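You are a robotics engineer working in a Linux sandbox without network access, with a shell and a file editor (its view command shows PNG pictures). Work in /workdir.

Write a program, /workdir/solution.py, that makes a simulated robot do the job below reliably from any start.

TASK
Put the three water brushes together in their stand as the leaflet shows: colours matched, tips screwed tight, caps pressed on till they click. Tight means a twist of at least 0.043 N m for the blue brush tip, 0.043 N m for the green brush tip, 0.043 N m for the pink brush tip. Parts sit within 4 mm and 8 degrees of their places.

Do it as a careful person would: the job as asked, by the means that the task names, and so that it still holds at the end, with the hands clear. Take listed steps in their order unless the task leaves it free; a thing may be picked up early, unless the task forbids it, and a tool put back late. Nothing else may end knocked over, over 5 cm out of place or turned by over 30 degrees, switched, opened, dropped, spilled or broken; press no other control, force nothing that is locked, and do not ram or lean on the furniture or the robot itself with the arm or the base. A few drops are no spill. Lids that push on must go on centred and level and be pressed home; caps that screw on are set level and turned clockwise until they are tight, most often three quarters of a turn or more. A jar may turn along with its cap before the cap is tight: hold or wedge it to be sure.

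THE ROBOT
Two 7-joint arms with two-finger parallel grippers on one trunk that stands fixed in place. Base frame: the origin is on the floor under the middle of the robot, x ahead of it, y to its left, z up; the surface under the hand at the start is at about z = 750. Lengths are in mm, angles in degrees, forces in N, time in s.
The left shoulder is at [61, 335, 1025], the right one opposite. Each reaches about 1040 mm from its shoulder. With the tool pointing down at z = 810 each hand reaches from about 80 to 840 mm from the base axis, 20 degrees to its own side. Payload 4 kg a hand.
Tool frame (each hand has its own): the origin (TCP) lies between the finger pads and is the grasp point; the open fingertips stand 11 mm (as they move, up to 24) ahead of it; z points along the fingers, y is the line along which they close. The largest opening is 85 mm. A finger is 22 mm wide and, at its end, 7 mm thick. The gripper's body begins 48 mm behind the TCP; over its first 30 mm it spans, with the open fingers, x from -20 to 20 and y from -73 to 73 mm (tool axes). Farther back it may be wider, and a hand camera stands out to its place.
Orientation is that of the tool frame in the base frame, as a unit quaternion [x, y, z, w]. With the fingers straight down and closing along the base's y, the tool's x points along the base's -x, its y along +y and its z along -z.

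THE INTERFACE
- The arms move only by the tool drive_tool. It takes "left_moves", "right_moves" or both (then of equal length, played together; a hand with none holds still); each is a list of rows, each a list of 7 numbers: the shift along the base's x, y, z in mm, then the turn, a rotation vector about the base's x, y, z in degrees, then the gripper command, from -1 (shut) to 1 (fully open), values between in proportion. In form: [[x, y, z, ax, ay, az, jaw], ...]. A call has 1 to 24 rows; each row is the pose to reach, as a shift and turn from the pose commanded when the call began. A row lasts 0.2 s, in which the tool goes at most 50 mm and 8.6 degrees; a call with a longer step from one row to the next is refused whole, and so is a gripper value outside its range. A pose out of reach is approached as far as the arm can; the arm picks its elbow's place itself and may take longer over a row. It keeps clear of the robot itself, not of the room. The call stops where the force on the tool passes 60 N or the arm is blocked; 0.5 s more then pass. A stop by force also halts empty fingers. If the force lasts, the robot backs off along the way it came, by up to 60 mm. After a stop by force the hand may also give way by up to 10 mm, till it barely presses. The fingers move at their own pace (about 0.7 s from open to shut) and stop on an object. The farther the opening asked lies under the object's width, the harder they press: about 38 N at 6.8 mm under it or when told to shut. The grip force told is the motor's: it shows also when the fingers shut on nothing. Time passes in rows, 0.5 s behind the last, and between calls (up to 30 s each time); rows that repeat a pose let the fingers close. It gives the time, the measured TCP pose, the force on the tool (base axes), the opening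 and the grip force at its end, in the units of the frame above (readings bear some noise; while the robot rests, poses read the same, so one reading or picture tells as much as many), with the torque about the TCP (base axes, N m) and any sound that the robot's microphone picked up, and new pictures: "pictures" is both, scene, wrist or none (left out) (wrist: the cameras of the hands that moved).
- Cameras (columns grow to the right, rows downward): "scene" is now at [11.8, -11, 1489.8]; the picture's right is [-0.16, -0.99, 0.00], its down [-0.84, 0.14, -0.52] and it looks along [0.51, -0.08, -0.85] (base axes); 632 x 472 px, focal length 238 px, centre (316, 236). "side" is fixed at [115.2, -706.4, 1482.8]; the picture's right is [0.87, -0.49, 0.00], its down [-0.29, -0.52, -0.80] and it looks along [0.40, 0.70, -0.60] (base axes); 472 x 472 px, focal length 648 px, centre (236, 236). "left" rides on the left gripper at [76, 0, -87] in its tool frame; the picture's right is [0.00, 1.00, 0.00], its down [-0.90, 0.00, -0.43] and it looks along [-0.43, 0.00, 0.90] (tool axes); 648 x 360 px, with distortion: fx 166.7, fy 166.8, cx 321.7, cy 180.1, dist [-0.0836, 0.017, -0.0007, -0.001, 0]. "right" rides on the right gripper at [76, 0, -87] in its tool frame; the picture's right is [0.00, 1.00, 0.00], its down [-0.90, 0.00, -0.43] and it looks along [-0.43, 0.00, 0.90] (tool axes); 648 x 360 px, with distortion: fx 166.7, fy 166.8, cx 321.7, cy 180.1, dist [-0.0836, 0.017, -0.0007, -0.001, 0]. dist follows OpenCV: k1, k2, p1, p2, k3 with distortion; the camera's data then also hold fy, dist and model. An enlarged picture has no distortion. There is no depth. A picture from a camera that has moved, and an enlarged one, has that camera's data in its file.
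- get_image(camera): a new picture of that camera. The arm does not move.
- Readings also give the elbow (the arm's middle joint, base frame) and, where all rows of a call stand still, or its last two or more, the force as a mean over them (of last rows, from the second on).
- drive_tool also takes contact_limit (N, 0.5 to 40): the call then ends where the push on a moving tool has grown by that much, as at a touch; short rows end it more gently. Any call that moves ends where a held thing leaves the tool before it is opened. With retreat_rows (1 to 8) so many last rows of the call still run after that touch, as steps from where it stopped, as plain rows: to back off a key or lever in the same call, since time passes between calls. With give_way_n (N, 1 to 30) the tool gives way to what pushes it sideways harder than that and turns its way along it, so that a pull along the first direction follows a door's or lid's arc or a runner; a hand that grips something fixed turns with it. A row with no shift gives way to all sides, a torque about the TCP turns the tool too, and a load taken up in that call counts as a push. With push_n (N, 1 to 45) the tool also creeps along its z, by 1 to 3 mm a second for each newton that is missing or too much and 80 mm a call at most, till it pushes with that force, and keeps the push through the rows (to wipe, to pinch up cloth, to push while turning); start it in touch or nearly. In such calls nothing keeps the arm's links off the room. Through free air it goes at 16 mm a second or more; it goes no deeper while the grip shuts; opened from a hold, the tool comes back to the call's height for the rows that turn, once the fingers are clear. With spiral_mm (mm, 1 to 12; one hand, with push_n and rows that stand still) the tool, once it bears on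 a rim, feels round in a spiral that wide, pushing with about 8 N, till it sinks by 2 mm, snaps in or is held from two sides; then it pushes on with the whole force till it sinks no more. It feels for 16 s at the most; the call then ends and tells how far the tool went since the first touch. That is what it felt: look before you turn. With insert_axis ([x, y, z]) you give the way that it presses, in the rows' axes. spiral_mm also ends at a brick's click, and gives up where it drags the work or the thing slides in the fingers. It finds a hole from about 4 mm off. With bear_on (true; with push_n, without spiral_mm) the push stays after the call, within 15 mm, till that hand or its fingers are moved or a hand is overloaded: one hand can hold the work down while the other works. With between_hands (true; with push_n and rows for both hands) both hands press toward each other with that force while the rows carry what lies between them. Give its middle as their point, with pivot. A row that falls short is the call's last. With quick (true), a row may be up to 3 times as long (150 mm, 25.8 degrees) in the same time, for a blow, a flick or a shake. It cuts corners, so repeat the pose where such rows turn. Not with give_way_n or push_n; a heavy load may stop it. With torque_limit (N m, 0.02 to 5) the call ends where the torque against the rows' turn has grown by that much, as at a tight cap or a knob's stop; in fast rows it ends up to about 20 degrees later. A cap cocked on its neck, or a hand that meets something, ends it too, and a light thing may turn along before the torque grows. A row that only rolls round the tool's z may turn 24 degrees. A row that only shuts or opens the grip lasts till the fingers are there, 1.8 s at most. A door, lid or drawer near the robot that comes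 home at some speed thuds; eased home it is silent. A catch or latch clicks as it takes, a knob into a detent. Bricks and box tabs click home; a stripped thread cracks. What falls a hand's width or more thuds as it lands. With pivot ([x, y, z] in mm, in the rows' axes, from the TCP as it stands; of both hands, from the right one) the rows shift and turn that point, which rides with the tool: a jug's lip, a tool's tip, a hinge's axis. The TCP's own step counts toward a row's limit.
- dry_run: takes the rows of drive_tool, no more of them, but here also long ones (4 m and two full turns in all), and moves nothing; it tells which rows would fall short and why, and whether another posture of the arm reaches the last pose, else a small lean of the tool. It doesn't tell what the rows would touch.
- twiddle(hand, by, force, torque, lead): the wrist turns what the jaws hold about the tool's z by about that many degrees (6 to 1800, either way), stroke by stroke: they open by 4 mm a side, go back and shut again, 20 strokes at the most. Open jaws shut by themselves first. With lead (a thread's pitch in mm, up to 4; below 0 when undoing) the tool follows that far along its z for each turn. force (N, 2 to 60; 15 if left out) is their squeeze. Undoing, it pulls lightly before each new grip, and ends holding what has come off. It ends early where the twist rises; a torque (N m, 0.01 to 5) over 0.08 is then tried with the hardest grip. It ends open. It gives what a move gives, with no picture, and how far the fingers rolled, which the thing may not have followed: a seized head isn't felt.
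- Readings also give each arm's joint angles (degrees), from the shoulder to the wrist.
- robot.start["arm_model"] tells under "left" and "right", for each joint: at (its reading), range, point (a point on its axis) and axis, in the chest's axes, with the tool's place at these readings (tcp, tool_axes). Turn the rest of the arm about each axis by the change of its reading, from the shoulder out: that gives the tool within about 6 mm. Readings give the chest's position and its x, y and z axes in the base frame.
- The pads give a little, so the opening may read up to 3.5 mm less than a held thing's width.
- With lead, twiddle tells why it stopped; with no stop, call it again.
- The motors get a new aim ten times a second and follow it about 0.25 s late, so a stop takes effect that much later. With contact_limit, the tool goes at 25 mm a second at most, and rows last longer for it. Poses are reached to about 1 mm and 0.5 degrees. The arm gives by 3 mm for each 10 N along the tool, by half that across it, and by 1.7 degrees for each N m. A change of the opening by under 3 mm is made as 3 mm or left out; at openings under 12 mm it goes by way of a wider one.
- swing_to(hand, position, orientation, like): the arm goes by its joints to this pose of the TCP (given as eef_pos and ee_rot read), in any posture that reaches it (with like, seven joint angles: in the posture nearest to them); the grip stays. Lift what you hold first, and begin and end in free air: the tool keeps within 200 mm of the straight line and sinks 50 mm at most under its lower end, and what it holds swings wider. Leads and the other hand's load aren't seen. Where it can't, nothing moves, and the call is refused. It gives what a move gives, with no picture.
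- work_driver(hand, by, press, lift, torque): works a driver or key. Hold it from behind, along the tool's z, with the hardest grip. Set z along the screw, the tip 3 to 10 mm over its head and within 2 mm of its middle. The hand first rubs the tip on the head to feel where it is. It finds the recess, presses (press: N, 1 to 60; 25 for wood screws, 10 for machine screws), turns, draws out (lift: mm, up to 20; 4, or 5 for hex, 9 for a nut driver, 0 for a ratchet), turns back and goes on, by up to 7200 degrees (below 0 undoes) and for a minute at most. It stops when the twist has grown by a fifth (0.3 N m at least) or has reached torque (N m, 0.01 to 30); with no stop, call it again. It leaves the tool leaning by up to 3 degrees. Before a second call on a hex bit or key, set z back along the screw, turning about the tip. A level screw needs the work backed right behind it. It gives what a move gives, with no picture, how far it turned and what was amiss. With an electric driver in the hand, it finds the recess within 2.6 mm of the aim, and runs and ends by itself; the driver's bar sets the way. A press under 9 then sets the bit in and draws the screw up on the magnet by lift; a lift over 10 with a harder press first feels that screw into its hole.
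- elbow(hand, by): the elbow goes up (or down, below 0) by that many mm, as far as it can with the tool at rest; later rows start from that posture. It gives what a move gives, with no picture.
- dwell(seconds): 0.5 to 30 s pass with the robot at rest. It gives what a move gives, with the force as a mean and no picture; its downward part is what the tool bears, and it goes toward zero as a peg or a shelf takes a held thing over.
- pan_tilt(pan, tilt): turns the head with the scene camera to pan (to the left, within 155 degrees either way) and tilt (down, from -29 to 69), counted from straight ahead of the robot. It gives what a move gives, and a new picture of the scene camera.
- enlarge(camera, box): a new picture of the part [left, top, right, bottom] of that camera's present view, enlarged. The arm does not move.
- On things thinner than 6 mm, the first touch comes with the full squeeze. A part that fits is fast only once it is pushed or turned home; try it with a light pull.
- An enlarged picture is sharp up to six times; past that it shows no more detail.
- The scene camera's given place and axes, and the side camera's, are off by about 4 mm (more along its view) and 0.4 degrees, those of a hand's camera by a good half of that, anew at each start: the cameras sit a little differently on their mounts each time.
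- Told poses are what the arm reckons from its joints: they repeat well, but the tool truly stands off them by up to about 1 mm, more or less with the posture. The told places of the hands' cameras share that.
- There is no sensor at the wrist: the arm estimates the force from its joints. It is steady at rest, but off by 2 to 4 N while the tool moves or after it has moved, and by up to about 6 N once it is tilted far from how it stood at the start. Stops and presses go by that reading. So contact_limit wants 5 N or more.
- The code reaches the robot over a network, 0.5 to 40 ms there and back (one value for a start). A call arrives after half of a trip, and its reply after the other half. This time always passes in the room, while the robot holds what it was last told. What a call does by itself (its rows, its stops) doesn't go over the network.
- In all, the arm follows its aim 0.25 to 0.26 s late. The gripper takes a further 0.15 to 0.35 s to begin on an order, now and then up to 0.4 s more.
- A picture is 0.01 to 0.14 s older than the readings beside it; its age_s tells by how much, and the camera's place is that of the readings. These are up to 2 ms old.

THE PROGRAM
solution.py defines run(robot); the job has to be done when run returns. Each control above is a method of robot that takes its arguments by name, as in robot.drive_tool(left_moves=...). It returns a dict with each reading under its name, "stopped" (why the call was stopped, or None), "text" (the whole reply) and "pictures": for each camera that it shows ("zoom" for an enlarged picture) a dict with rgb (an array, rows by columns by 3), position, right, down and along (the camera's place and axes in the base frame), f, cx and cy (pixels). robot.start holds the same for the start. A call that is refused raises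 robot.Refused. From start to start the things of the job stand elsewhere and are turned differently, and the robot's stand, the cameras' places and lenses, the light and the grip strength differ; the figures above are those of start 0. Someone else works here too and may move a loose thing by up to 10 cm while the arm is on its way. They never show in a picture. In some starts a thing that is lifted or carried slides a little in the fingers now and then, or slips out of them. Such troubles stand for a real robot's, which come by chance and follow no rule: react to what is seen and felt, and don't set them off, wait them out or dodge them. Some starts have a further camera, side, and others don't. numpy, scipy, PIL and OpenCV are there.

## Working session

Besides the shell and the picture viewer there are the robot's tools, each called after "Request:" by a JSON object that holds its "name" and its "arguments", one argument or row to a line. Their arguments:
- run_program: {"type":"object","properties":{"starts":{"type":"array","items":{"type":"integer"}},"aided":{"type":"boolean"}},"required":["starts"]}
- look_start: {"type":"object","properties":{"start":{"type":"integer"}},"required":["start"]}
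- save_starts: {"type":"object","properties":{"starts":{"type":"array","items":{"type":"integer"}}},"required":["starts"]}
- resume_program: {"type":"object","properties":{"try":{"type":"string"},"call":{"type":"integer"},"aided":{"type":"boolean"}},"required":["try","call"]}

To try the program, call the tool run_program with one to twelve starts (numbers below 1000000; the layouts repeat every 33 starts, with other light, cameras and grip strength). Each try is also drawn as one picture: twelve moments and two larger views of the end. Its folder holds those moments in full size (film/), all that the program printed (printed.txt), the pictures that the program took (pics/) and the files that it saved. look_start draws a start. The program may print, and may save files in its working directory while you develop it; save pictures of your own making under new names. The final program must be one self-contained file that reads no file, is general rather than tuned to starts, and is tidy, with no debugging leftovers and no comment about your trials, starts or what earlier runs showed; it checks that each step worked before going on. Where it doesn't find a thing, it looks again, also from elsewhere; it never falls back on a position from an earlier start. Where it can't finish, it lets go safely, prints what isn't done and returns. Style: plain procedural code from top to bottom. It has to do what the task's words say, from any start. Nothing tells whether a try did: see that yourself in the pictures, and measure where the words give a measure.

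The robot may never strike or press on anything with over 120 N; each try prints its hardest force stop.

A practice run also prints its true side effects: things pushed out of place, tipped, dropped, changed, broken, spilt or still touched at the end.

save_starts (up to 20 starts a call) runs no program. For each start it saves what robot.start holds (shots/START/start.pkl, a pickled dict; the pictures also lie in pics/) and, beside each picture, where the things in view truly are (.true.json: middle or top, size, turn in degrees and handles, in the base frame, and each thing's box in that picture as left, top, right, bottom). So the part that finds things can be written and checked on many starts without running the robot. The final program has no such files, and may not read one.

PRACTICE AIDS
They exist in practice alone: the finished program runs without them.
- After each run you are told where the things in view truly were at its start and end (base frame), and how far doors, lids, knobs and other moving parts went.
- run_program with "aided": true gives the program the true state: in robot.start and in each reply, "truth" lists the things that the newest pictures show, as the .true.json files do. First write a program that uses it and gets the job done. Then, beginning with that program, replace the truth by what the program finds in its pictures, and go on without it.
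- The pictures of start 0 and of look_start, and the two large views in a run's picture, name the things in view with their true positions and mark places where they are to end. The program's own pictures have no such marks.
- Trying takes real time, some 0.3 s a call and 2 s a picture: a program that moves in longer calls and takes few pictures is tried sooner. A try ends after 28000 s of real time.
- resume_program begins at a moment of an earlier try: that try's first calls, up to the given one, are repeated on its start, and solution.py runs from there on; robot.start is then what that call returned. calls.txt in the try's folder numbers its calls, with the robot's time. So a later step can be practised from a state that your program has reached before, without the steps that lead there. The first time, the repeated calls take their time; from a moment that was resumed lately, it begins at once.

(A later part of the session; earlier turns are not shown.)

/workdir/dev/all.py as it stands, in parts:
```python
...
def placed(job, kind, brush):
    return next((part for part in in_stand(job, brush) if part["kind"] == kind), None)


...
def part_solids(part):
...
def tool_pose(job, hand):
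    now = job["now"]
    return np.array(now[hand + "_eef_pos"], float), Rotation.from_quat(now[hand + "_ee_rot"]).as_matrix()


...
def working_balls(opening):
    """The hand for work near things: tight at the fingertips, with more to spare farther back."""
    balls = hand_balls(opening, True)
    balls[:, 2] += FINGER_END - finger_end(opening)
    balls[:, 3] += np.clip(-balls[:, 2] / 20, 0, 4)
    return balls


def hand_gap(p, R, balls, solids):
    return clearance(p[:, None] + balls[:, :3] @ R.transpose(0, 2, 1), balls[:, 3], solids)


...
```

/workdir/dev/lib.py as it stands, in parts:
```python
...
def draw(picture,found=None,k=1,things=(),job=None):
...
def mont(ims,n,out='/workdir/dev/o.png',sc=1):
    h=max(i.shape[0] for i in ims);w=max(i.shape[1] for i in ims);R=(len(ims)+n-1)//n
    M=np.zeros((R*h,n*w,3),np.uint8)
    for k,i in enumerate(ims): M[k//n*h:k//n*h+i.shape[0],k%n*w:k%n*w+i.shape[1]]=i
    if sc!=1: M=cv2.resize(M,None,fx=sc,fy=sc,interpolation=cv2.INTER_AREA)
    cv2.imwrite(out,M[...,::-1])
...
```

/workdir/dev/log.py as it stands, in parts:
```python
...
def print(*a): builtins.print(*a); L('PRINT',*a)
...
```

```bash
cd /workdir && cat dev/src/50_find.py; cat dev/lib.py dev/g.sh dev/build.sh dev/sub.py
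```

```text
# ---------------------------------------------------------------- finding things in pictures

LEAST_MATCH = {"barrel": 0.45, "tip": 0.4, "cap": 0.52}


def top_view(pictures, p, R, low, high, step, covers=()):
    """Pictures from one viewpoint, laid out on the level plane of frame (p, R); covers are (thing, piece) pairs."""
    x, y = np.meshgrid(np.arange(low[0], high[0], step), np.arange(low[1], high[1], step))
    points = p + np.stack([x, y, 0 * x], -1) @ R.T
    rgb, shown = np.zeros(points.shape, np.float32), np.zeros(x.shape, bool)
    for picture in pictures:
        pixels, depth = project(picture, points)
        colours, inside = colours_at(picture["rgb"], pixels), in_picture(picture, pixels) & (depth > 0)
        both = inside & shown
        if both.sum() > 50:
            colours *= np.median(rgb[both].sum(-1) / (colours[both].sum(-1) + 1))
        rgb[inside & ~shown] = colours[inside & ~shown]
        shown |= inside
    eye, grid = pictures[0]["p"], points[1::3, 1::3]
    covered = behind_balls(eye, grid.reshape(-1, 3), pictures[0]["balls"])
    for one, solid in covers:
        covered |= behind_piece(eye, grid.reshape(-1, 3), one, solid)
    covered = cv2.resize(covered.reshape(grid.shape[:2]).astype(np.float32), x.shape[::-1])
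    return {"points": points, "rgb": rgb, "shown": shown & (covered < 0.05), "step": step, "R": R, "eye": eye}


def matches(view, layers, score_of, angles, count=1, apart=15.0):
    """The best places of a template in a top view, as (score, point, direction).

    score_of gets a function that gives a layer's mean over a rectangle (x, y, length, width) of the template.
    """
    rows, columns = view["shown"].shape
    size, step = int(np.hypot(rows, columns)), view["step"]
    best, best_angle = np.full((rows, columns), -9.0), np.zeros((rows, columns))
    for angle in angles:
        axes = turn(UP, angle)[:2, :2]
        warp = np.c_[axes, np.array([columns, rows]) / 2 - axes @ [size / 2, size / 2]]
        turned = {name: cv2.warpAffine(layer.astype(np.float32), warp, (size, size), flags=cv2.INTER_LINEAR | cv2.WARP_INVERSE_MAP)
                  for name, layer in layers.items()}

        def mean(name, x, y, long, wide):
            blurred = cv2.blur(turned[name], (int(long / step) | 1, int(wide / step) | 1))
            return np.roll(blurred, (-round(y / step), -round(x / step)), (0, 1))

        score = cv2.warpAffine(score_of(mean), warp, (columns, rows))
        best_angle[score > best], best = angle, np.maximum(best, score)
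    found = []
    for _ in range(count):
        peak = np.unravel_index(best.argmax(), best.shape)
        found.append((best[peak], view["points"][peak], view["R"] @ heading(best_angle[peak])))
        best[norm(view["points"] - view["points"][peak]) < apart] = -9
    return found


def paint_layers(view, paints):
    return {paint: likeness(view["rgb"], paint) * view["shown"] for paint in paints}


def board_template(mean):
    """Wood up to the leaflet's foot, none round it, and paper behind it."""
    half = LEAFLET_FOOT / 2
    rim = mean("wood", -half - 14, 0, 20, 440) + sum(mean("wood", 0, y, 300, 24) for y in (-246, 246))
    return (mean("wood", 0, 0, LEAFLET_FOOT, BOARD_WIDTH) - 0.2 * rim - 0.3 * mean("wood", half + 50, 0, 90, 380)
            + 0.2 * mean("bright", half + 90, 0, 160, 380))


def stand_template(mean):
    dots = sum(mean(name, *(SOCKETS[name] + DOT_OFFSET)[:2], 9, 9) for name in COLOURS)
    return mean("brown", 0, 0, 66, 204) + dots / 3


def barrel_template(mean):
    return mean("paint", 0, 0, 80, 13) - 0.2 * mean("paint", 0, 0, 100, 40)


def tip_template(mean):
    return mean("paint", 0, 0, 23, 9) - 0.3 * np.maximum(mean("paint", -21, 0, 8, 9), mean("paint", 21, 0, 8, 9))


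def cap_template(mean):
    """A grey tube whose ends are lighter than what lies round them, on all sides but one."""
    steps = [mean("light", x, 0, 7, 11) - mean("light", *around)
             for x in (-27, 27) for around in ((x, -16, 9, 5), (x, 16, 9, 5), (1.5 * x, 0, 5, 13))]
    steps = np.sort(np.minimum(steps, 0.35), 0)
    tube = mean("light", 0, 0, 42, 9) - (mean("light", 0, -14, 46, 4) + mean("light", 0, 14, 46, 4)) / 2
    return 2 * steps[1] + 0.7 * steps.mean(0) + np.clip(tube, -0.2, 0.1) + 2 * (mean("grey", 0, 0, 62, 9) - 1)


def spot_board(job, picture):
    view = top_view([picture], (job["table_z"] + BOARD_THICKNESS) * UP, np.eye(3), (-50, -800), (1200, 800), 5.0)
    bright = view["rgb"].min(-1) > 1.1 * np.median(view["rgb"].min(-1)[view["shown"]])
    layers = paint_layers(view, ["wood"]) | {"bright": bright & view["shown"]}
    score, point, direction = matches(view, layers, board_template, np.arange(0, 360, 3))[0]
    return thing("board", point - direction * LEAFLET_FOOT / 2, frame(UP, direction)) if score > 0.35 else None


def fixture_leeway(job, one, pictures, shift, lift):
    """Leeway of the board, or of the stand with the parts that are in it."""
    carried = in_stand(job) if one["kind"] == "stand" else []
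    pivot = one["p"] + (one["kind"] == "board") * one["R"][:, 0] * LEAFLET_FOOT / 2
    return leeway([one] + carried, pictures, pivot, np.eye(3), [shift, shift, lift], [0, 0, 0.4 * shift])


def fit_fixtures(job, things, pictures, shift, lift, reach):
    fit(job, [fixture_leeway(job, one, pictures, shift, lift) for one in things], reach)
    return min(one["match"] for one in things)


def spot_stand(job, pictures):
    """The stand's pose from its dots, or None."""
    board = job["board"]
    view = top_view(pictures, board["p"] + 2 * STAND_HALF[2] * UP, board["R"], (-60, -380), (420, 380), 2.0,
                    [(board, shape("board", None)[1])])
    score, point, direction = matches(view, paint_layers(view, COLOURS + ("brown",)), stand_template, np.arange(0, 360, 3))[0]
    return (point, frame(UP, direction)) if score > 0.9 else None


def floor_height(job, points):
    """Height of the board or the table under points."""
    board = job["board"]
    x, y, _ = np.moveaxis((points - board["p"]) @ board["R"], -1, 0)
    return np.where((x > 0) & (x < BOARD_DEPTH) & (np.abs(y) < BOARD_WIDTH / 2), board["p"][2], job["table_z"])


def lying(job, kind, colour, eye, point, direction):
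    """The ways in which a part may lie where the ray from an eye through a point meets it.

    It may point either way; at the board's edge it may lie on the board, on the table, or on both.
    """
    ray, reach, guesses = unit(point - eye), BODY_MIDDLES[kind], []
    rough = point + ray * (job["table_z"] + (BOARD_THICKNESS + WIDTHS[kind]) / 2 - point[2]) / ray[2]
    ends = rough + np.outer([-reach - 5, reach + 5], direction)
    floors = [set(floor_height(job, end + corners([-7, -7, 0], [7, 7, 0]))) for end in ends]
    for back, front in set(itertools.product(*floors)) | {(max(floors[0] | floors[1]),) * 2}:
        for way in (1, -1):
            slope = 0.2 if kind == "tip" and colour != "blue" and back == front else 0.0
            centre = point + ray * ((back + front + WIDTHS[kind]) / 2 + 1.5 * slope - point[2]) / ray[2]
            axis = unit(way * (direction + (front - back) / (2 * reach + 10) * UP) - slope * UP)
            guesses.append(thing(kind, centre - reach * axis, frame(axis, UP), colour))
    return guesses


def lying_leeway(part, pictures, shift=5.0, lift=2.0):
    level = frame(UP, part["R"][:, 2] + 1e-6 * EX)
    turns = [0.5, 0.7, 6] if part["kind"] == "barrel" else [0, 6, 8]
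    return leeway([part], pictures, middle(part), level, [shift, shift, lift], turns)


def best_guess(job, parts, pictures, reach, restarts=0):
    """Of guesses at one part, the one that fits the pictures best."""
    for part in parts:
        fit(job, [lying_leeway(part, pictures)], reach)
    best = max(parts, key=lambda part: part["match"])
    if restarts:
        fit(job, [lying_leeway(best, pictures)], reach, restarts)
    return best


def overlaps(job, part):
    """Whether a part would lie in a thing that is known."""
    line = part["p"] + np.linspace(4, length(part) - 4, 12)[:, None] * part["R"][:, 2]
    return clearance(line, 0, standing_solids(job)) < -1


def spot_parts(job, pictures, kind, colour, count, area):
    """Likely new parts of one sort within an area, in pictures from one viewpoint; the likeliest first."""
    board = job["board"]
    area = ((area - board["p"]) @ board["R"])[:, :2]
    covers = [(one, solid) for one in known_things(job) for solid in shape(one["kind"], one["colour"])
              if solid["paint"] != "wood" and (one["kind"] != "board" or solid["paint"] is None)]
    view = top_view(pictures, board["p"] + 2 * UP, board["R"], area.min(0) - 30, area.max(0) + 30, 1.5, covers)
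    view["shown"] &= (view["points"] - board["p"]) @ board["R"][:, 0] > -TABLE_RIM
    if kind == "cap":
        red, blue = np.moveaxis(chroma(view["rgb"]), -1, 0)
        layers = {"light": np.log((view["rgb"][..., 2] + 10) / 300) * view["rgb"].any(-1),
                  "grey": np.clip(2 - np.hypot(red, blue) / 0.12, 0, 1) * view["shown"]}
    else:
        layers = {"paint": paint_layers(view, [colour])[colour]}
    template, least = {"barrel": (barrel_template, 0.45), "tip": (tip_template, 0.3), "cap": (cap_template, 0.1)}[kind]
    found = []
    for score, point, direction in matches(view, layers, template, np.arange(0, 180, 7.5), count, 15 if kind == "cap" else 50):
        if score > least:
            part = best_guess(job, lying(job, kind, colour, view["eye"], point, direction), pictures, 4.0)
            part["score"] = score
            if part["match"] > LEAST_MATCH[kind]:
                found.append(part)
    return sorted(found, key=lambda part: -part["match"] - 0.5 * part["score"])
# dev helpers: exec'd on top of the concatenated sources
import glob,pickle,json,time,sys,os
src=''.join(open(f).read() for f in sorted(glob.glob('/workdir/dev/src/*.py')))
exec(compile(src,'/workdir/dev/all.py','exec')); open('/workdir/dev/all.py','w').write(src)
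np.set_printoptions(precision=2,suppress=True,linewidth=200)
def offline_job(s):
    st=pickle.load(open(f'/workdir/shots/{s}/start.pkl','rb'))
    job=dict(robot=None,now={},held={},table_z=750.,board=None,stand=None,parts=[],cameras={},heard='',parked={})
    note(job,st); job['arm']={h:learn_arm(st,h) for h in HANDS}
    for c in ('scene','left','right'): learn_camera(job,c,st['pictures'][c])
    return job
def loadshot(fn):
    d=json.load(open(fn[:-4]+'.json')); d['rgb']=cv2.imread(fn)[...,::-1].copy(); return d
def pic(job,cam,shot,balls=False):
    p=as_picture(job,cam,shot)
    if not balls: p['balls']=np.zeros((0,4))
    return p
def draw(picture,found=None,k=1,things=(),job=None):
    im=cv2.resize(np.clip(picture['rgb'],0,255).astype('u1'),None,fx=k,fy=k,interpolation=cv2.INTER_CUBIC)
    for s in found or []:
        if s['picture'] is picture:
            for px,w in zip(s['pixels'],s['weights']):
                q=(px+.5)*k-.5
                cv2.circle(im,(int(q[0]*16),int(q[1]*16)),12,(255,int(255*min(1,w*1.3)),0),-1,cv2.LINE_AA,4)
    for t in things:
        for so in shape(t['kind'],t['colour']):
            P,n=outline(picture,t,so,known_things(job) if job else [t])
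            for px in project(picture,P)[0]:
                q=(px+.5)*k-.5; cv2.circle(im,(int(q[0]*16),int(q[1]*16)),12,(0,255,255),-1,cv2.LINE_AA,4)
    return im
def mont(ims,n,out='/workdir/dev/o.png',sc=1):
    h=max(i.shape[0] for i in ims);w=max(i.shape[1] for i in ims);R=(len(ims)+n-1)//n
    M=np.zeros((R*h,n*w,3),np.uint8)
    for k,i in enumerate(ims): M[k//n*h:k//n*h+i.shape[0],k%n*w:k%n*w+i.shape[1]]=i
    if sc!=1: M=cv2.resize(M,None,fx=sc,fy=sc,interpolation=cv2.INTER_AREA)
    cv2.imwrite(out,M[...,::-1])
def text(im,t,y=14): cv2.putText(im,str(t),(3,y),0,.5,(255,255,0),1); return im
def loadjob(s,pat='runs/*_start%d/job.pkl'):
    job,views,T,truth=pickle.load(open(sorted(glob.glob(pat%s))[-1],'rb'))
    views=[(k,p|{'rgb':p['rgb'].astype('f4')}) for k,p in views]
    job['robot']=None
    return job,views,truth
def true_of(part,truth):
    c=[t for t in truth if part['kind'] in t['name'] and (part['colour'] or '') in t['name']]
    return min(c,key=lambda t:norm(middle(part)-t['centre'])) if c else None
#!/bin/bash
# g.sh run start pattern before after
grep -E -B${4:-4} -A${5:-0} "${3:-PRINT}" /workdir/runs/$1_start$2/log.txt | grep -v SETBACK | cut -c1-${W:-200}
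#!/bin/bash
# build.sh [extra files]: concatenates dev/src/*.py (+ extra) into solution.py
cd /workdir; cat dev/src/*.py "$@" > solution.py; python3 -m py_compile solution.py
def sub(fn,a,b,n=1):
    fn=fn if '/' in fn else '/workdir/dev/src/'+[f for f in __import__('os').listdir('/workdir/dev/src') if f.startswith(fn)][0]
    s=open(fn).read(); assert s.count(a)>=1,(fn,a); open(fn,'w').write(s.replace(a,b) if n==0 else s.replace(a,b,n))
```

```bash
cd /workdir && grep -c REFUSED runs/023*/log.txt; grep -h REFUSED runs/023*/log.txt | cut -c1-220 | head; echo; for s in 9 10 12 14; do echo "== $s"; W=230 dev/g.sh 023 $s PRINT 6 2; done
```

```text
runs/023_start10/log.txt:0
runs/023_start12/log.txt:4
runs/023_start13/log.txt:4
runs/023_start14/log.txt:4
runs/023_start15/log.txt:0
runs/023_start2/log.txt:4
runs/023_start5/log.txt:0
runs/023_start7/log.txt:12
runs/023_start8/log.txt:0
runs/023_start9/log.txt:2
 160.8 c113  REFUSED swing_to it found no way there; nothing moved [ -18.7   33.4  -68.9  131.6 -108.5  -17.8   33.8] [-43.   60.1 -58.1 129.  -74.4  23.4  83. ]
 160.8 c113  REFUSED swing_to it found no way there; nothing moved [ -18.7   33.4  -68.9  131.6 -108.5  -17.8   33.8] [-40.6  57.4 -59.2 129.3 -77.9  19.3  78.2]
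 160.8 c113  REFUSED swing_to it found no way there; nothing moved [ -18.7   33.4  -68.9  131.6 -108.5  -17.8   33.8] [-38.2  54.8 -60.3 129.5 -81.3  15.2  73.4]
 160.8 c113  REFUSED swing_to it found no way there; nothing moved [ -18.7   33.4  -68.9  131.6 -108.5  -17.8   33.8] [-35.8  52.1 -61.4 129.8 -84.8  11.1  68.6]
  70.1 c50   REFUSED swing_to it found no way there; nothing moved [ -12.6   42.9  -67.4  124.3 -109.5  -25.7   33.7] [-35.9  75.  -58.8 121.3 -58.7  20.2  89.4]
  70.1 c50   REFUSED swing_to it found no way there; nothing moved [ -12.6   42.9  -67.4  124.3 -109.5  -25.7   33.7] [-33.6  71.8 -59.6 121.6 -63.8  15.6  83.9]
  70.1 c50   REFUSED swing_to it found no way there; nothing moved [ -12.6   42.9  -67.4  124.3 -109.5  -25.7   33.7] [-31.2  68.6 -60.5 121.9 -68.8  11.   78.4]
  70.1 c50   REFUSED swing_to it found no way there; nothing moved [ -12.6   42.9  -67.4  124.3 -109.5  -25.7   33.7] [-28.9  65.4 -61.4 122.2 -73.9   6.4  72.9]
 179.3 c127  REFUSED swing_to it found no way there; nothing moved [ -1.5  30.4 -66.4 130.7  74.4  23.   83. ] [-17.3  31.2 -42.5 131.5  97.  -26.4  45.5]
 179.3 c127  REFUSED swing_to it found no way there; nothing moved [ -1.5  30.4 -66.4 130.7  74.4  23.   83. ] [-15.8  31.2 -45.  131.4  94.8 -21.5  49.2]

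== 9
 101.1 c74   examine blue barrel 0.86 err[-0.6 -1.8  1. ] tilt 92/90
 101.1 c74   plan blue barrel right t20 r0 f-1 s60 b6.0 o13 131
 119.7 c83    second look blue barrel 0.89 err[ 0.3 -0.1  0.6] tilt 92/90 [ 0.8  1.7 -0.7]
 119.7 c83    revised t20 r0 f-1 s60 b5.0 o13
 128.1 c89   taken blue barrel w 16.0 f 19.6 [52.8 -0.  42.1] [-9.4  0.  -3.4]
 128.1 c89   PRINT The barrel of the blue brush: the blue barrel can't be set down as it is held.
 140.1 c95   laid aside
 155.1 c102  examine blue barrel 0.77 err[-0.2 -0.6 -1.1] tilt 91/90
--
 831.7 c379  plan cap left t30 r0 f1 s32 b8.0 o13 82
 841.3 c383   second look cap 0.80 err[-0.3 -1.5  0.7] tilt 90/90 [ 0.8 -1.1  0.2]
 841.3 c383   revised t30 r0 f1 s32 b8.0 o13
 850.2 c389  taken cap w 18.8 f 20.6 [-24.8   0.   36. ] [ 8.7 -0.  -5. ]
 850.2 c390     swing_to  stopped (left hand): the held thing left the tool; the commanded pose is now the measured one thud [382.4, 58.0, 912.2] [-0.8, 1.0, 1.7] 14.8
 853.3 c390  PRINT The cap of the blue brush: the left arm was stopped on its way: stopped (left hand): the held thing left the tool; the commanded pose is now the measured one.
 868.2 c398  examine cap 0.76 err[-0.1 -0.2  0.6] tilt 87/90
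 868.2 c398  plan cap right t30 r8 f1 s48 b6.0 o13 87
--
 997.5 c483  set on pink
1005.0 c492   check pink ['0.74', '0.00', '0.76'] err[ 0.7 -0.5  0.3] tilt 0/0
1008.2 c495     drive_tool  stopped in row 9 (right hand): touch  [510.7, 27.2, 939.5] [0.5, 1.1, 0.7] 0.0
1010.9 c496     drive_tool 18  snap [511.7, 28.5, 937.7] [2.3, 1.1, 17.2] 0.0
1014.1 c499   check pink ['0.78', '0.00', '0.81'] err[0.2 0.1 1.3] tilt 1/0
1014.1 c499  DONE cap pink
1022.0 c502  PRINT All three brushes are together.
== 10
 874.5 c407  plan cap right t20 r0 f1 s32 b8.0 o13 76
 880.7 c411   second look cap 0.72 err[ 0.  -0.5  0.5] tilt 90/90 [-0.3 -0.7 -0.3]
 880.7 c411   revised t20 r0 f1 s32 b8.0 o13
 889.5 c417  taken cap w 18.8 f 19.9 [-29.9   0.   30.8] [ 9.4  0.  -3.4]
 893.0 c419     swing_to  stopped (right hand): the held thing left the tool; the commanded pose is now the measured one thud [509.3, -12.3, 910.9] [-0.6, -0.4, -0.1] 14.8
 894.7 c419  PRINT The cap of the pink brush: the right arm was stopped on its way: stopped (right hand): the held thing left the tool; the commanded pose is now the measured one.
 907.2 c434  re-survey missing []
 918.9 c438  examine cap 0.81 err[-0.5 -0.2  0.9] tilt 88/90
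--
 973.1 c478   check pink ['0.83', '0.00', '0.86'] err[0.  0.2 1. ] tilt 0/0
 976.3 c481     drive_tool  stopped in row 9 (left hand): touch  [535.7, 115.9, 939.8] [0.9, 1.0, 4.2] 0.0
 978.7 c482     drive_tool 18   [536.7, 115.0, 938.9] [-0.1, 2.1, 17.5] 0.0
 980.8 c483     drive_tool 28  snap [538.8, 113.8, 937.3] [1.2, 2.9, 28.8] 0.0
 984.1 c486   check pink ['0.82', '0.00', '0.84'] err[-0.4 -0.5  1.5] tilt 0/0
 984.1 c486  DONE cap pink
 988.1 c488  PRINT All three brushes are together.
== 12
 754.7 c316  examine cap 0.62 err[ 1.4 -0.1  0.9] tilt 87/90
 754.7 c316  plan cap right t30 r8 f1 s32 b5.0 o13 117
 763.1 c322   second look cap 0.63 err[0.5 0.4 0.2] tilt 90/90 [-1.   0.1  0.3]
 763.1 c322   revised t20 r0 f1 s24 b7.0 o13
 771.6 c328  taken cap w 18.7 f 19.4 [-22.   -0.   28.5] [ 9.4 -0.  -3.4]
 783.1 c335  PRINT The cap of the green brush: the green barrel is not where it was.
 792.7 c341     drive_tool  stopped in row 18 (right hand): touch  [355.1, 57.4, 790.2] [-4.4, -0.5, -0.3] 18.7
 799.6 c343  laid aside
--
 874.5 c401     drive_tool  stopped in row 19 (left hand): touch  [476.5, 21.5, 901.2] [0.7, 0.0, 1.3] 18.7
 878.9 c403   watch m 0.78 0.72 off [0.6 1.7 6.8] grip [-29.4  -0.7  32.2] [ 9.4  0.  -3.4] err[ 0.8 -0.3  1.1] tilt 0/0 | tgt err[ 1.4 -1.   0.3] tilt 0/1 scene [0.8 2.2 1.4] [200, 24, 84, 44]
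 881.9 c406   watch m 0.78 0.70 off [ 0.3  0.8 54. ] grip [-29.9  -0.7  32.3] [ 9.4 -0.  -3.3] err[ 1.3 -0.6  1.4] tilt 0/0 | tgt err[ 1.3 -0.3  0.4] tilt 0/0 scene [0.8 2.4 1.2] [168, 46, 90, 51]
 883.2 c408     drive_tool  stopped in row 19 (left hand): touch  [476.2, 16.8, 899.7] [2.5, -1.0, 0.8] 18.7
 887.8 c410   watch m 0.76 0.50 off [ 0.2 -2.4  5. ] grip [-29.7  -0.7  32.5] [ 9.4 -0.  -3.3] err[ 1.4 -1.3  1.3] tilt 0/0 | tgt err[1.5 0.2 0.3] tilt 0/1 scene [1.1 1.8 0.8] [192, 43, 84, 42]
 887.8 c410  PRINT The cap of the green brush: the cap does not go into its place.
 899.0 c416     drive_tool  stopped in row 18 (left hand): touch  [375.0, 109.4, 790.9] [-0.4, -0.8, -0.1] 18.7
 905.9 c418  laid aside
--
1102.1 c560   check green ['0.66', '0.00', '0.80'] err[ 1.9 -0.3  0.7] tilt 0/0
1105.2 c563     drive_tool  stopped in row 9 (left hand): touch  [472.6, -1.5, 939.7] [-1.5, -1.0, 0.2] 0.0
1107.7 c564     drive_tool 18   [474.0, -2.7, 938.6] [-0.2, -1.2, 17.2] 0.0
1109.8 c565     drive_tool 28  snap [475.3, -4.3, 937.5] [0.1, -1.1, 26.2] 0.0
1113.0 c568   check green ['0.67', '0.00', '0.79'] err[2.5 0.2 0.8] tilt 0/0
1113.0 c568  DONE cap green
1128.7 c572  PRINT All three brushes are together.
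== 14
 814.9 c397  examine cap 0.70 err[-0.1 -1.3 -0.7] tilt 87/90
 814.9 c397  plan cap left t20 r0 f1 s32 b7.0 o13 136
 831.8 c405   stand stays False err[ 0.3  0.7 -0.2] tilt 0/0
 831.8 c406   find stand False ('0.64', 'err[ 0.3  0.7 -0.2] tilt 0/0')
 841.8 c418   find stand True ('0.68', 'err[-0.6  0.7 -0.5] tilt 0/0')
 841.8 c418  PRINT The cap of the pink brush: the stand has been moved.
 851.5 c424  examine cap 0.78 err[ 0.  -1.6  0.9] tilt 87/90
 851.5 c424  plan cap left t20 r0 f1 s32 b8.0 o13 138
--
 898.7 c455  set on pink
 904.6 c463   check pink ['0.83', '0.00', '0.86'] err[-0.1 -0.3  0.1] tilt 0/0
 907.7 c466     drive_tool  stopped in row 9 (left hand): touch  [420.5, -16.0, 939.3] [1.3, 0.7, 0.4] 0.0
 910.2 c467     drive_tool 18  snap [421.5, -16.8, 937.6] [1.2, 1.5, 16.5] 0.0
 913.4 c470   check pink ['0.83', '0.00', '0.84'] err[-1.1 -0.1  0.4] tilt 0/0
 913.4 c470  DONE cap pink
 929.0 c472  PRINT All three brushes are together.
```

```bash
cd /workdir && sed -n '/^ 754.7/,$p' runs/023_start12/log.txt | grep -v "^ *[0-9.]* c[0-9]* *twiddle" | cut -c1-210 | sed 's/the force on the tool.*got/touch/' | head -120
```

```text
 754.7 c316  examine cap 0.62 err[ 1.4 -0.1  0.9] tilt 87/90
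 754.7 c316  plan cap right t30 r8 f1 s32 b5.0 o13 117
 763.1 c322   second look cap 0.63 err[0.5 0.4 0.2] tilt 90/90 [-1.   0.1  0.3]
 763.1 c322   revised t20 r0 f1 s24 b7.0 o13
 771.6 c328  taken cap w 18.7 f 19.4 [-22.   -0.   28.5] [ 9.4 -0.  -3.4]
 783.1 c335  measure SETBACK the green barrel is not where it was
 783.1 c335  PRINT The cap of the green brush: the green barrel is not where it was.
 792.7 c341     drive_tool  stopped in row 18 (right hand): touch  [355.1, 57.4, 790.2] [-4.4, -0.5, -0.3] 18.7
 799.6 c343  laid aside
 801.9 c346  examine cap 0.71 err[1.4 0.3 0.9] tilt 87/90
 801.9 c346  plan cap left t30 r8 f1 s32 b5.0 o13 94
 818.8 c354   second look cap 0.73 err[ 1.2 -1.6  0.3] tilt 90/90 [-0.2 -2.  -0.4]
 818.8 c354   revised t20 r0 f1 s32 b7.0 o13
 828.9 c360  taken cap w 18.7 f 19.3 [-29.8   0.   31.7] [ 9.4  0.  -3.4]
 838.6 c367   watch m 0.74 0.71 off [-44.5  46.1  72.5] grip [-29.4  -0.4  31.7] [ 9.4  0.  -3.4] err[ 0.4 -0.7  2.2] tilt 0/0 | tgt err[1.1 0.2 0.8] tilt 0/0 scene [1.2 2.5 1.1] [203, 0, 96, 56]
 841.7 c371   watch m 0.79 0.79 off [ 0.2  0.3 55. ] grip [-29.7  -0.8  32.2] [ 9.4  0.  -3.4] err[ 1.2 -0.6  1.8] tilt 0/0 | tgt err[1.1 0.2 0.8] tilt 0/0 scene [0.9 2.5 1.7] [165, 45, 90, 56]
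 843.0 c373     drive_tool  stopped in row 19 (left hand): touch  [476.0, 19.9, 901.2] [-0.4, -1.3, -0.1] 18.7
 847.3 c375   watch m 0.78 0.82 off [0.3 0.5 5.9] grip [-30.   -0.7  32. ] [ 9.4  0.  -3.4] err[ 1.4 -0.5  1.7] tilt 0/0 | tgt err[ 1.3 -0.   0.8] tilt 0/0 scene [0.9 2.4 1.5] [198, 35, 84, 43]
 849.6 c378   watch m 0.78 0.79 off [-0.3 -0.2 55.1] grip [-29.5  -0.6  31.9] [ 9.4  0.  -3.4] err[ 0.7 -0.2  1.8] tilt 0/0 | tgt err[1.3 0.  0.7] tilt 0/0 scene [0.8 2.4 1.6] [169, 46, 90, 52]
 850.9 c380     drive_tool  stopped in row 18 (left hand): touch  [475.8, 20.2, 900.8] [0.3, -0.4, 1.0] 18.7
 855.0 c382   watch m 0.78 0.83 off [0.2 0.5 5.7] grip [-29.7  -0.8  32.1] [ 9.4  0.  -3.4] err[ 1.1 -0.5  1.5] tilt 0/0 | tgt err[1.1 0.1 0.8] tilt 0/0 scene [0.8 2.5 1.4] [199, 33, 84, 43]
 857.4 c385   watch m 0.79 0.79 off [-0.4  1.1 55.2] grip [-29.6  -0.7  32.2] [ 9.4  0.  -3.4] err[ 0.8 -1.1  0.8] tilt 0/0 | tgt err[ 1.4 -0.1  0.6] tilt 0/0 scene [1.  2.3 1.5] [167, 47, 90, 51]
 858.6 c387     drive_tool  stopped in row 19 (left hand): touch  [478.1, 20.2, 901.0] [0.8, -1.3, 0.1] 18.7
 862.9 c389   watch m 0.77 0.77 off [1.5 0.8 6.8] grip [-29.6  -0.4  32.1] [ 9.4  0.  -3.4] err[ 1.1 -0.4  1.8] tilt 0/0 | tgt err[ 1.1 -0.2  0. ] tilt 1/1 scene [1.1 2.2 0.9] [205, 35, 84, 43]
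 865.2 c392   watch m 0.81 0.78 off [ 1.   0.7 53.8] grip [-30.   -0.8  32.3] [ 9.4  0.  -3.3] err[ 1.  -0.6  1.1] tilt 0/0 | tgt err[ 2.4 -0.2  0.3] tilt 0/0 scene [0.8 2.3 1.4] [165, 47, 90, 51]
 866.5 c394     drive_tool  stopped in row 19 (left hand): touch  [474.6, 19.6, 900.8] [-0.1, -0.9, 0.1] 18.7
 870.9 c396   watch m 0.76 0.80 off [-1.  -0.2  5.6] grip [-30.   -1.   32.6] [ 9.4  0.  -3.4] err[ 1.  -0.5  1. ] tilt 0/0 | tgt err[ 1.3 -0.4  0.5] tilt 0/0 scene [0.7 2.1 1.4] [191, 41, 84, 39]
 873.2 c399   watch m 0.79 0.78 off [-0.2  1.1 54.7] grip [-29.8  -0.9  32.5] [ 9.4  0.  -3.3] err[ 0.8 -0.4  1.1] tilt 0/0 | tgt err[ 1.3 -0.4  0.3] tilt 0/0 scene [0.8 2.1 1.3] [163, 46, 90, 51]
 874.5 c401     drive_tool  stopped in row 19 (left hand): touch  [476.5, 21.5, 901.2] [0.7, 0.0, 1.3] 18.7
 878.9 c403   watch m 0.78 0.72 off [0.6 1.7 6.8] grip [-29.4  -0.7  32.2] [ 9.4  0.  -3.4] err[ 0.8 -0.3  1.1] tilt 0/0 | tgt err[ 1.4 -1.   0.3] tilt 0/1 scene [0.8 2.2 1.4] [200, 24, 84, 44]
 881.9 c406   watch m 0.78 0.70 off [ 0.3  0.8 54. ] grip [-29.9  -0.7  32.3] [ 9.4 -0.  -3.3] err[ 1.3 -0.6  1.4] tilt 0/0 | tgt err[ 1.3 -0.3  0.4] tilt 0/0 scene [0.8 2.4 1.2] [168, 46, 90, 51]
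 883.2 c408     drive_tool  stopped in row 19 (left hand): touch  [476.2, 16.8, 899.7] [2.5, -1.0, 0.8] 18.7
 887.8 c410   watch m 0.76 0.50 off [ 0.2 -2.4  5. ] grip [-29.7  -0.7  32.5] [ 9.4 -0.  -3.3] err[ 1.4 -1.3  1.3] tilt 0/0 | tgt err[1.5 0.2 0.3] tilt 0/1 scene [1.1 1.8 0.8] [192, 43, 84, 42]
 887.8 c410  set_on SETBACK the cap does not go into its place
 887.8 c410  PRINT The cap of the green brush: the cap does not go into its place.
 899.0 c416     drive_tool  stopped in row 18 (left hand): touch  [375.0, 109.4, 790.9] [-0.4, -0.8, -0.1] 18.7
 905.9 c418  laid aside
 909.8 c421  examine cap 0.68 err[ 1.7 -0.9  0. ] tilt 89/90
 909.8 c421  plan cap left t30 r0 f1 s32 b7.0 o13 71
 917.4 c425   second look cap 0.70 err[ 1.4 -1.5 -0.1] tilt 90/90 [-0.2 -0.8 -0.1]
 917.4 c425   revised t30 r0 f1 s32 b7.0 o13
 925.6 c431  taken cap w 18.7 f 19.1 [-23.9   0.   36.6] [ 8.7  0.  -5. ]
 934.2 c438   watch m 0.76 0.71 off [-30.6  56.5  72.1] grip [-23.8  -0.4  36.5] [ 8.6  0.  -5. ] err[ 0.6 -0.1  1.7] tilt 1/1 | tgt err[ 1.2 -0.3  0.6] tilt 0/0 scene [1.  2.3 0.5] [233, 27, 100, 50]
 936.7 c442   watch m 0.81 0.75 off [ 0.6  0.3 50.6] grip [-23.7  -0.5  36.7] [ 8.7  0.  -5. ] err[ 0.4 -0.1  1.3] tilt 0/0 | tgt err[ 1.  -0.2  0.7] tilt 0/0 scene [0.1 2.3 1.4] [207, 50, 94, 50]
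 938.0 c444     drive_tool  stopped in row 17 (left hand): touch  [480.8, 81.6, 895.0] [-0.8, -1.5, 0.4] 18.7
 942.3 c446   watch m 0.86 0.72 off [ 0.2 -0.3  0.3] grip [-23.6  -0.6  36.5] [ 8.7  0.1 -5. ] err[ 1.1 -0.6  1.8] tilt 0/0 | tgt err[ 1.1 -0.4  0.5] tilt 0/0 scene [0.4 2.3 1. ] [232, 29, 86, 29]
 945.3 c448  set on blue
 951.7 c456   check blue ['0.80', '0.00', '0.79'] err[0.8 0.1 1.4] tilt 0/0
 954.9 c459     drive_tool  stopped in row 9 (left hand): touch  [470.9, 64.4, 939.7] [-0.2, 0.9, -1.0] 0.0
 957.5 c460     drive_tool 18  snap [472.5, 62.3, 937.7] [-0.7, 1.2, 19.2] 0.0
 960.7 c463   check blue ['0.81', '0.00', '0.78'] err[-0.1  0.1  2.1] tilt 1/0
 960.7 c463  DONE cap blue
 971.3 c469  examine cap 0.73 err[ 1.1 -0.7  1.3] tilt 87/90
 971.3 c469  plan cap right t50 r0 f1 s32 b8.0 o13 79
 982.4 c475   second look cap 0.69 err[ 1.4 -0.1 -0. ] tilt 90/90 [ 0.3  0.3 -0.6]
 982.4 c475   revised t40 r0 f1 s32 b7.0 o13
 991.2 c481  taken cap w 18.7 f 19.0 [-19.3   0.   40.4] [ 7.7 -0.  -6.4]
1000.4 c488   watch m 0.78 0.69 off [ 61.5 -21.2  79.8] grip [-18.7  -0.1  39.7] [ 7.7  0.  -6.4] err[-0.4 -0.1  2.2] tilt 0/0 | tgt err[0.3 1.2 1.4] tilt 0/0 scene [1.5 3.9 0.6] [204, 49, 92, 50]
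1003.0 c492   watch m 0.83 0.76 off [ 0.3  1.  57.1] grip [-18.5   0.   40.6] [ 7.6  0.  -6.5] err[-0.5  0.6  1.7] tilt 1/1 | tgt err[0.1 1.1 1.6] tilt 0/0 scene [0.9 3.8 1.2] [189, 40, 93, 50]
1004.3 c494     drive_tool  stopped in row 20 (right hand): touch  [474.0, -81.7, 896.8] [-3.5, -1.1, 1.0] 18.7
1009.1 c496   watch m 0.88 0.74 off [-0.1  1.  -0.1] grip [-18.1   0.   40.6] [ 7.6  0.  -6.5] err[-0.3  0.9  2.3] tilt 0/0 | tgt err[-0.2  1.2  1.4] tilt 0/0 scene [0.7 3.8 1. ] [203, 13, 82, 30]
1012.1 c498  set on pink
1017.7 c506   check pink ['0.75', '0.00', '0.80'] err[-0.9  1.2  2.2] tilt 0/0
1023.2 c510     drive_tool 18   [470.6, -61.2, 938.5] [-1.2, 0.5, 17.0] 0.0
1025.3 c511     drive_tool 28  snap [471.5, -59.6, 936.9] [-2.7, 0.6, 29.6] 0.0
1028.5 c514   check pink ['0.78', '0.00', '0.82'] err[-1.8  0.9  2.7] tilt 0/0
1028.5 c514  DONE cap pink
1034.5 c519  examine cap 0.60 err[ 0.1 -0.8  1.3] tilt 88/90
1034.5 c519  plan cap left t50 r0 f1 s32 b8.0 o13 112
1062.2 c528   second look cap 0.72 err[-0.2  0.3  0.6] tilt 90/90 [-0.4  0.8 -0.4]
1062.2 c528   revised t40 r0 f1 s32 b7.0 o13
1071.2 c534  taken cap w 18.7 f 18.9 [-19.1   0.   40.8] [ 7.6 -0.  -6.5]
1083.5 c541   watch m 0.84 0.70 off [-19.  -61.2  82.1] grip [-17.3   0.4  41.4] [ 7.7 -0.  -6.4] err[ 1.8 -0.8  0.5] tilt 0/1 | tgt err[ 1.1 -1.5  0.4] tilt 0/0 scene [0. 0. 0.] [214, 49, 0, 0]
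1086.1 c545   watch m 0.87 0.75 off [-0.6 -0.8 55.5] grip [-16.7   0.7  41.3] [ 7.6 -0.  -6.5] err[ 1.6 -0.1  1.7] tilt 1/1 | tgt err[ 1.5 -1.2  0.1] tilt 0/0 scene [0. 0. 0.] [198, 40, 0, 0]
1087.3 c547     drive_tool  stopped in row 19 (left hand): touch  [451.8, -4.4, 895.6] [-1.0, 2.5, -0.3] 18.7
1092.1 c549   watch m 0.87 0.77 off [ 0.9 -0.   0.5] grip [-16.8   0.5  41.2] [ 7.6  0.  -6.5] err[ 2.  -0.8  1.8] tilt 0/0 | tgt err[ 1.5 -0.7  0.3] tilt 0/0 scene [0. 0. 0.] [212, 23, 0, 0]
1095.3 c551  set on green
1102.1 c560   check green ['0.66', '0.00', '0.80'] err[ 1.9 -0.3  0.7] tilt 0/0
1105.2 c563     drive_tool  stopped in row 9 (left hand): touch  [472.6, -1.5, 939.7] [-1.5, -1.0, 0.2] 0.0
1107.7 c564     drive_tool 18   [474.0, -2.7, 938.6] [-0.2, -1.2, 17.2] 0.0
1109.8 c565     drive_tool 28  snap [475.3, -4.3, 937.5] [0.1, -1.1, 26.2] 0.0
1113.0 c568   check green ['0.67', '0.00', '0.79'] err[2.5 0.2 0.8] tilt 0/0
1113.0 c568  DONE cap green
1128.7 c572  PRINT All three brushes are together.
```

```bash
cd /workdir && cat > dev/v.py <<'EOF'
# v.py dumpfile [k]: draws the pictures of a dump with the model outlines
import sys
exec(open('/workdir/dev/lib.py').read())
def load(fn):
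    job,pics,truth=pickle.load(open(fn,'rb'))
    pics={k:[p|{'rgb':p['rgb'].astype('f4')} for p in v] for k,v in pics.items()}
    job['robot']=None
    return job,pics,truth
if __name__=='__main__':
    ims=[]
    for fn in sys.argv[1:]:
        job,pics,truth=load(fn)
        for p in pics['pictures'][-2:]:
            ims.append(draw(p,things=job['parts'],job=job))
    mont(ims,2)
EOF
ls runs/023_start12/*.pkl | tr '\n' ' ' | sed 's#runs/023_start12/##g'; python3 dev/v.py runs/023_start12/0335_fail.pkl runs/023_start12/0375_watch.pkl
```

```text
0021_survey.pkl 0024_examine.pkl 0027_examine.pkl 0044_watch.pkl 0048_watch.pkl 0052_watch.pkl 0061_examine.pkl 0081_watch.pkl 0085_watch.pkl 0089_watch.pkl 0096_examine.pkl 0120_watch.pkl 0124_watch.pkl 0128_watch.pkl 0140_examine.pkl 0157_watch.pkl 0161_watch.pkl 0165_watch.pkl 0189_examine.pkl 0208_watch.pkl 0212_watch.pkl 0216_watch.pkl 0240_examine.pkl 0259_examine.pkl 0280_watch.pkl 0284_watch.pkl 0288_watch.pkl 0316_examine.pkl 0335_fail.pkl 0346_examine.pkl 0367_watch.pkl 0371_watch.pkl 0375_watch.pkl 0378_watch.pkl 0382_watch.pkl 0385_watch.pkl 0389_watch.pkl 0392_watch.pkl 0396_watch.pkl 0399_watch.pkl 0403_watch.pkl 0406_watch.pkl 0410_fail.pkl 0410_watch.pkl 0421_examine.pkl 0438_watch.pkl 0442_watch.pkl 0446_watch.pkl 0469_examine.pkl 0488_watch.pkl 0492_watch.pkl 0496_watch.pkl 0519_examine.pkl 0541_watch.pkl 0545_watch.pkl 0549_watch.pkl 
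```

View /workdir/dev/o.png

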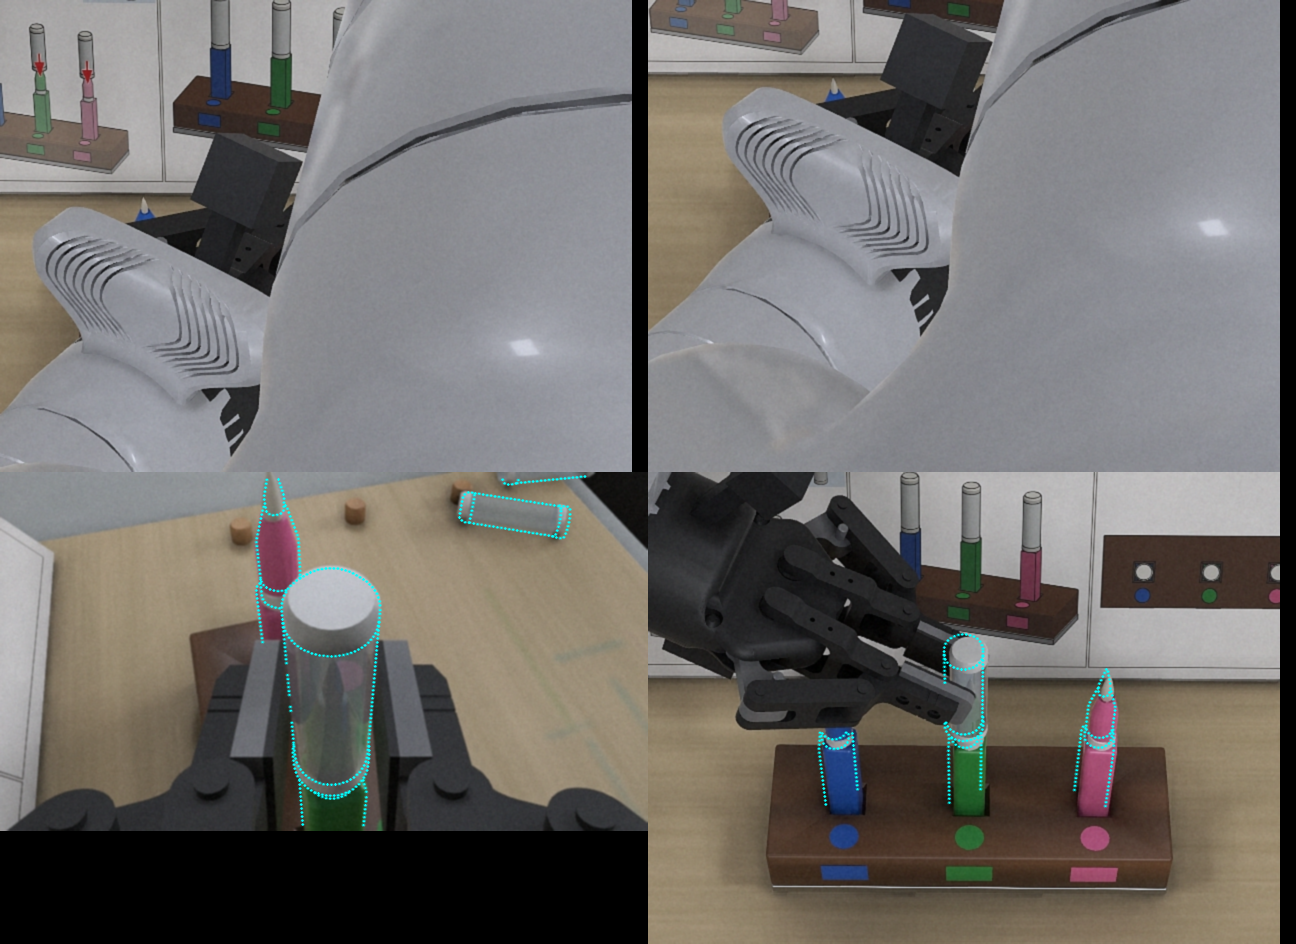

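```bash
cd /workdir && cat > dev/t18.py <<'EOF'
exec(open('/workdir/dev/v.py').read().split("if __name__")[0])
for c in ('0375','0382','0389','0396','0403','0410'):
    job,pics,truth=load('runs/023_start12/%s_watch.pkl'%c)
    p,R=tool_pose(job,'left'); t=placed(job,'tip','blue')
    print(c,[(t['p']+h*t['R'][:,2]-p)@R for h in (16,28,39)],hand_gap(p[None],R[None],working_balls(18.8),part_solids(t)))
EOF
python3 dev/t18.py
```

```text
0375 [array([-36.34,  17.51, -30.73]), array([-24.99,  17.7 , -34.62]), array([-14.59,  17.88, -38.2 ])] [5.51]
0382 [array([-35.88,  17.24, -30.64]), array([-24.54,  17.43, -34.54]), array([-14.13,  17.6 , -38.11])] [5.38]
0389 [array([-35.87,  19.46, -30.  ]), array([-24.52,  19.65, -33.9 ]), array([-14.12,  19.82, -37.47])] [6.34]
0396 [array([-36.18,  16.24, -31.48]), array([-24.84,  16.43, -35.38]), array([-14.43,  16.61, -38.95])] [4.61]
0403 [array([-35.81,  17.44, -29.19]), array([-24.46,  17.65, -33.08]), array([-14.06,  17.84, -36.65])] [6.72]
0410 [array([-35.91,  18.65, -33.93]), array([-24.57,  18.81, -37.85]), array([-14.17,  18.96, -41.43])] [2.64]
```

```bash
cd /workdir && grep -n "blue tip" runs/023_start13/log.txt | cut -c1-200 | head -30; ls runs/023_start13/*.pkl | tr '\n' ' ' | sed 's#runs/023_start13/##g'; python3 - <<'EOF'
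import json
for s in (11,13):
    import glob
    for t in json.load(open(sorted(glob.glob('/workdir/shots/%d/pics/*scene.true.json'%s))[0])):
        print(s,t) if isinstance(t,dict) and ('blue' in t['name'] and 'tip' in t['name'] or 'stand' in t['name']) else None
EOF
```

```text
78: 543.5 c252  examine blue tip 0.87 err[-2.3  0.4  0.2] tilt 89/91
79: 543.5 c252  plan blue tip NONE
80: 543.5 c252  plan blue tip left t0 r23 f1 s12 b-2.0 o8 256
81: 551.3 c258   second look blue tip 0.91 err[-0.4 -0.   0.5] tilt 90/91 [ 1.9 -0.4  0.3]
83: 557.6 c262  take SETBACK the fingers missed the blue tip
84: 557.6 c262  PRINT The tip of the blue brush: the fingers missed the blue tip.
85: 565.2 c268  examine blue tip 0.86 err[-1.3  0.3  0.3] tilt 90/91
86: 565.2 c268  plan blue tip NONE
87: 565.2 c268  plan blue tip left t0 r23 f1 s9 b-2.5 o13 250
88: 570.0 c272   second look blue tip 0.89 err[-0.5  0.3  0. ] tilt 89/91 [0.8 0.1 0.2]
90: 576.9 c277  take SETBACK the fingers missed the blue tip
91: 576.9 c277  PRINT The tip of the blue brush: the fingers missed the blue tip.
92: 584.5 c283  examine blue tip 0.87 err[-1.5 -0.3  0.6] tilt 90/91
93: 584.5 c283  plan blue tip NONE
94: 584.5 c283  plan blue tip left t0 r23 f1 s9 b-2.0 o13 235
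95: 589.8 c287   second look blue tip 0.89 err[-0.6 -0.2  0. ] tilt 89/91 [1.  0.2 0.1]
97: 597.1 c292  take SETBACK the fingers missed the blue tip
98: 597.1 c292  PRINT The tip of the blue brush: the fingers missed the blue tip.
99: 605.1 c298  examine blue tip 0.85 err[-1.4 -0.3  0.3] tilt 90/91
100: 605.1 c298  plan blue tip NONE
101: 605.1 c298  plan blue tip left t0 r23 f1 s9 b-2.5 o13 245
102: 610.1 c302   second look blue tip 0.88 err[-0.5 -0.1 -0.1] tilt 89/91 [0.9 0.3 0. ]
104: 617.9 c307  take SETBACK the fingers missed the blue tip
105: 617.9 c307  PRINT The tip of the blue brush: the fingers missed the blue tip.
106: 625.9 c313  examine blue tip 0.83 err[-1.6  0.2  1. ] tilt 90/90
107: 625.9 c313  plan blue tip NONE
108: 625.9 c313  plan blue tip left t0 r23 f1 s9 b-1.5 o13 219
109: 630.8 c317   second look blue tip 0.88 err[-0.6  0.4  0.5] tilt 90/90 [1.  0.3 0. ]
111: 637.3 c321  take SETBACK the fingers missed the blue tip
112: 637.3 c321  PRINT The tip of the blue brush: the fingers missed the blue tip.
0023_survey.pkl 0029_examine.pkl 0034_examine.pkl 0037_examine.pkl 0057_watch.pkl 0061_watch.pkl 0065_watch.pkl 0074_examine.pkl 0091_watch.pkl 0095_watch.pkl 0099_watch.pkl 0107_examine.pkl 0127_watch.pkl 0131_watch.pkl 0135_watch.pkl 0147_examine.pkl 0166_watch.pkl 0170_watch.pkl 0174_watch.pkl 0199_examine.pkl 0220_watch.pkl 0224_watch.pkl 0228_watch.pkl 0252_examine.pkl 0262_fail.pkl 0268_examine.pkl 0277_fail.pkl 0283_examine.pkl 0292_fail.pkl 0298_examine.pkl 0307_fail.pkl 0313_examine.pkl 0321_fail.pkl 0327_examine.pkl 0335_fail.pkl 0345_examine.pkl 0362_watch.pkl 0366_watch.pkl 0370_watch.pkl 0392_examine.pkl 0411_watch.pkl 0415_watch.pkl 0419_watch.pkl 
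```

```bash
cd /workdir && python3 dev/v.py runs/023_start13/0252_examine.pkl runs/023_start13/0262_fail.pkl runs/023_start13/0327_examine.pkl; sed -n 78,84p runs/023_start13/log.txt; grep -h -B3 "set on" runs/02[123]*/log.txt | grep -c "touch"; grep -h "set on" runs/02[123]*/log.txt | wc -l
```

```text
 543.5 c252  examine blue tip 0.87 err[-2.3  0.4  0.2] tilt 89/91
 543.5 c252  plan blue tip NONE
 543.5 c252  plan blue tip left t0 r23 f1 s12 b-2.0 o8 256
 551.3 c258   second look blue tip 0.91 err[-0.4 -0.   0.5] tilt 90/91 [ 1.9 -0.4  0.3]
 551.3 c258   revised t0 r23 f1 s12 b-1.5 o8
 557.6 c262  take SETBACK the fingers missed the blue tip
 557.6 c262  PRINT The tip of the blue brush: the fingers missed the blue tip.
87
147
```

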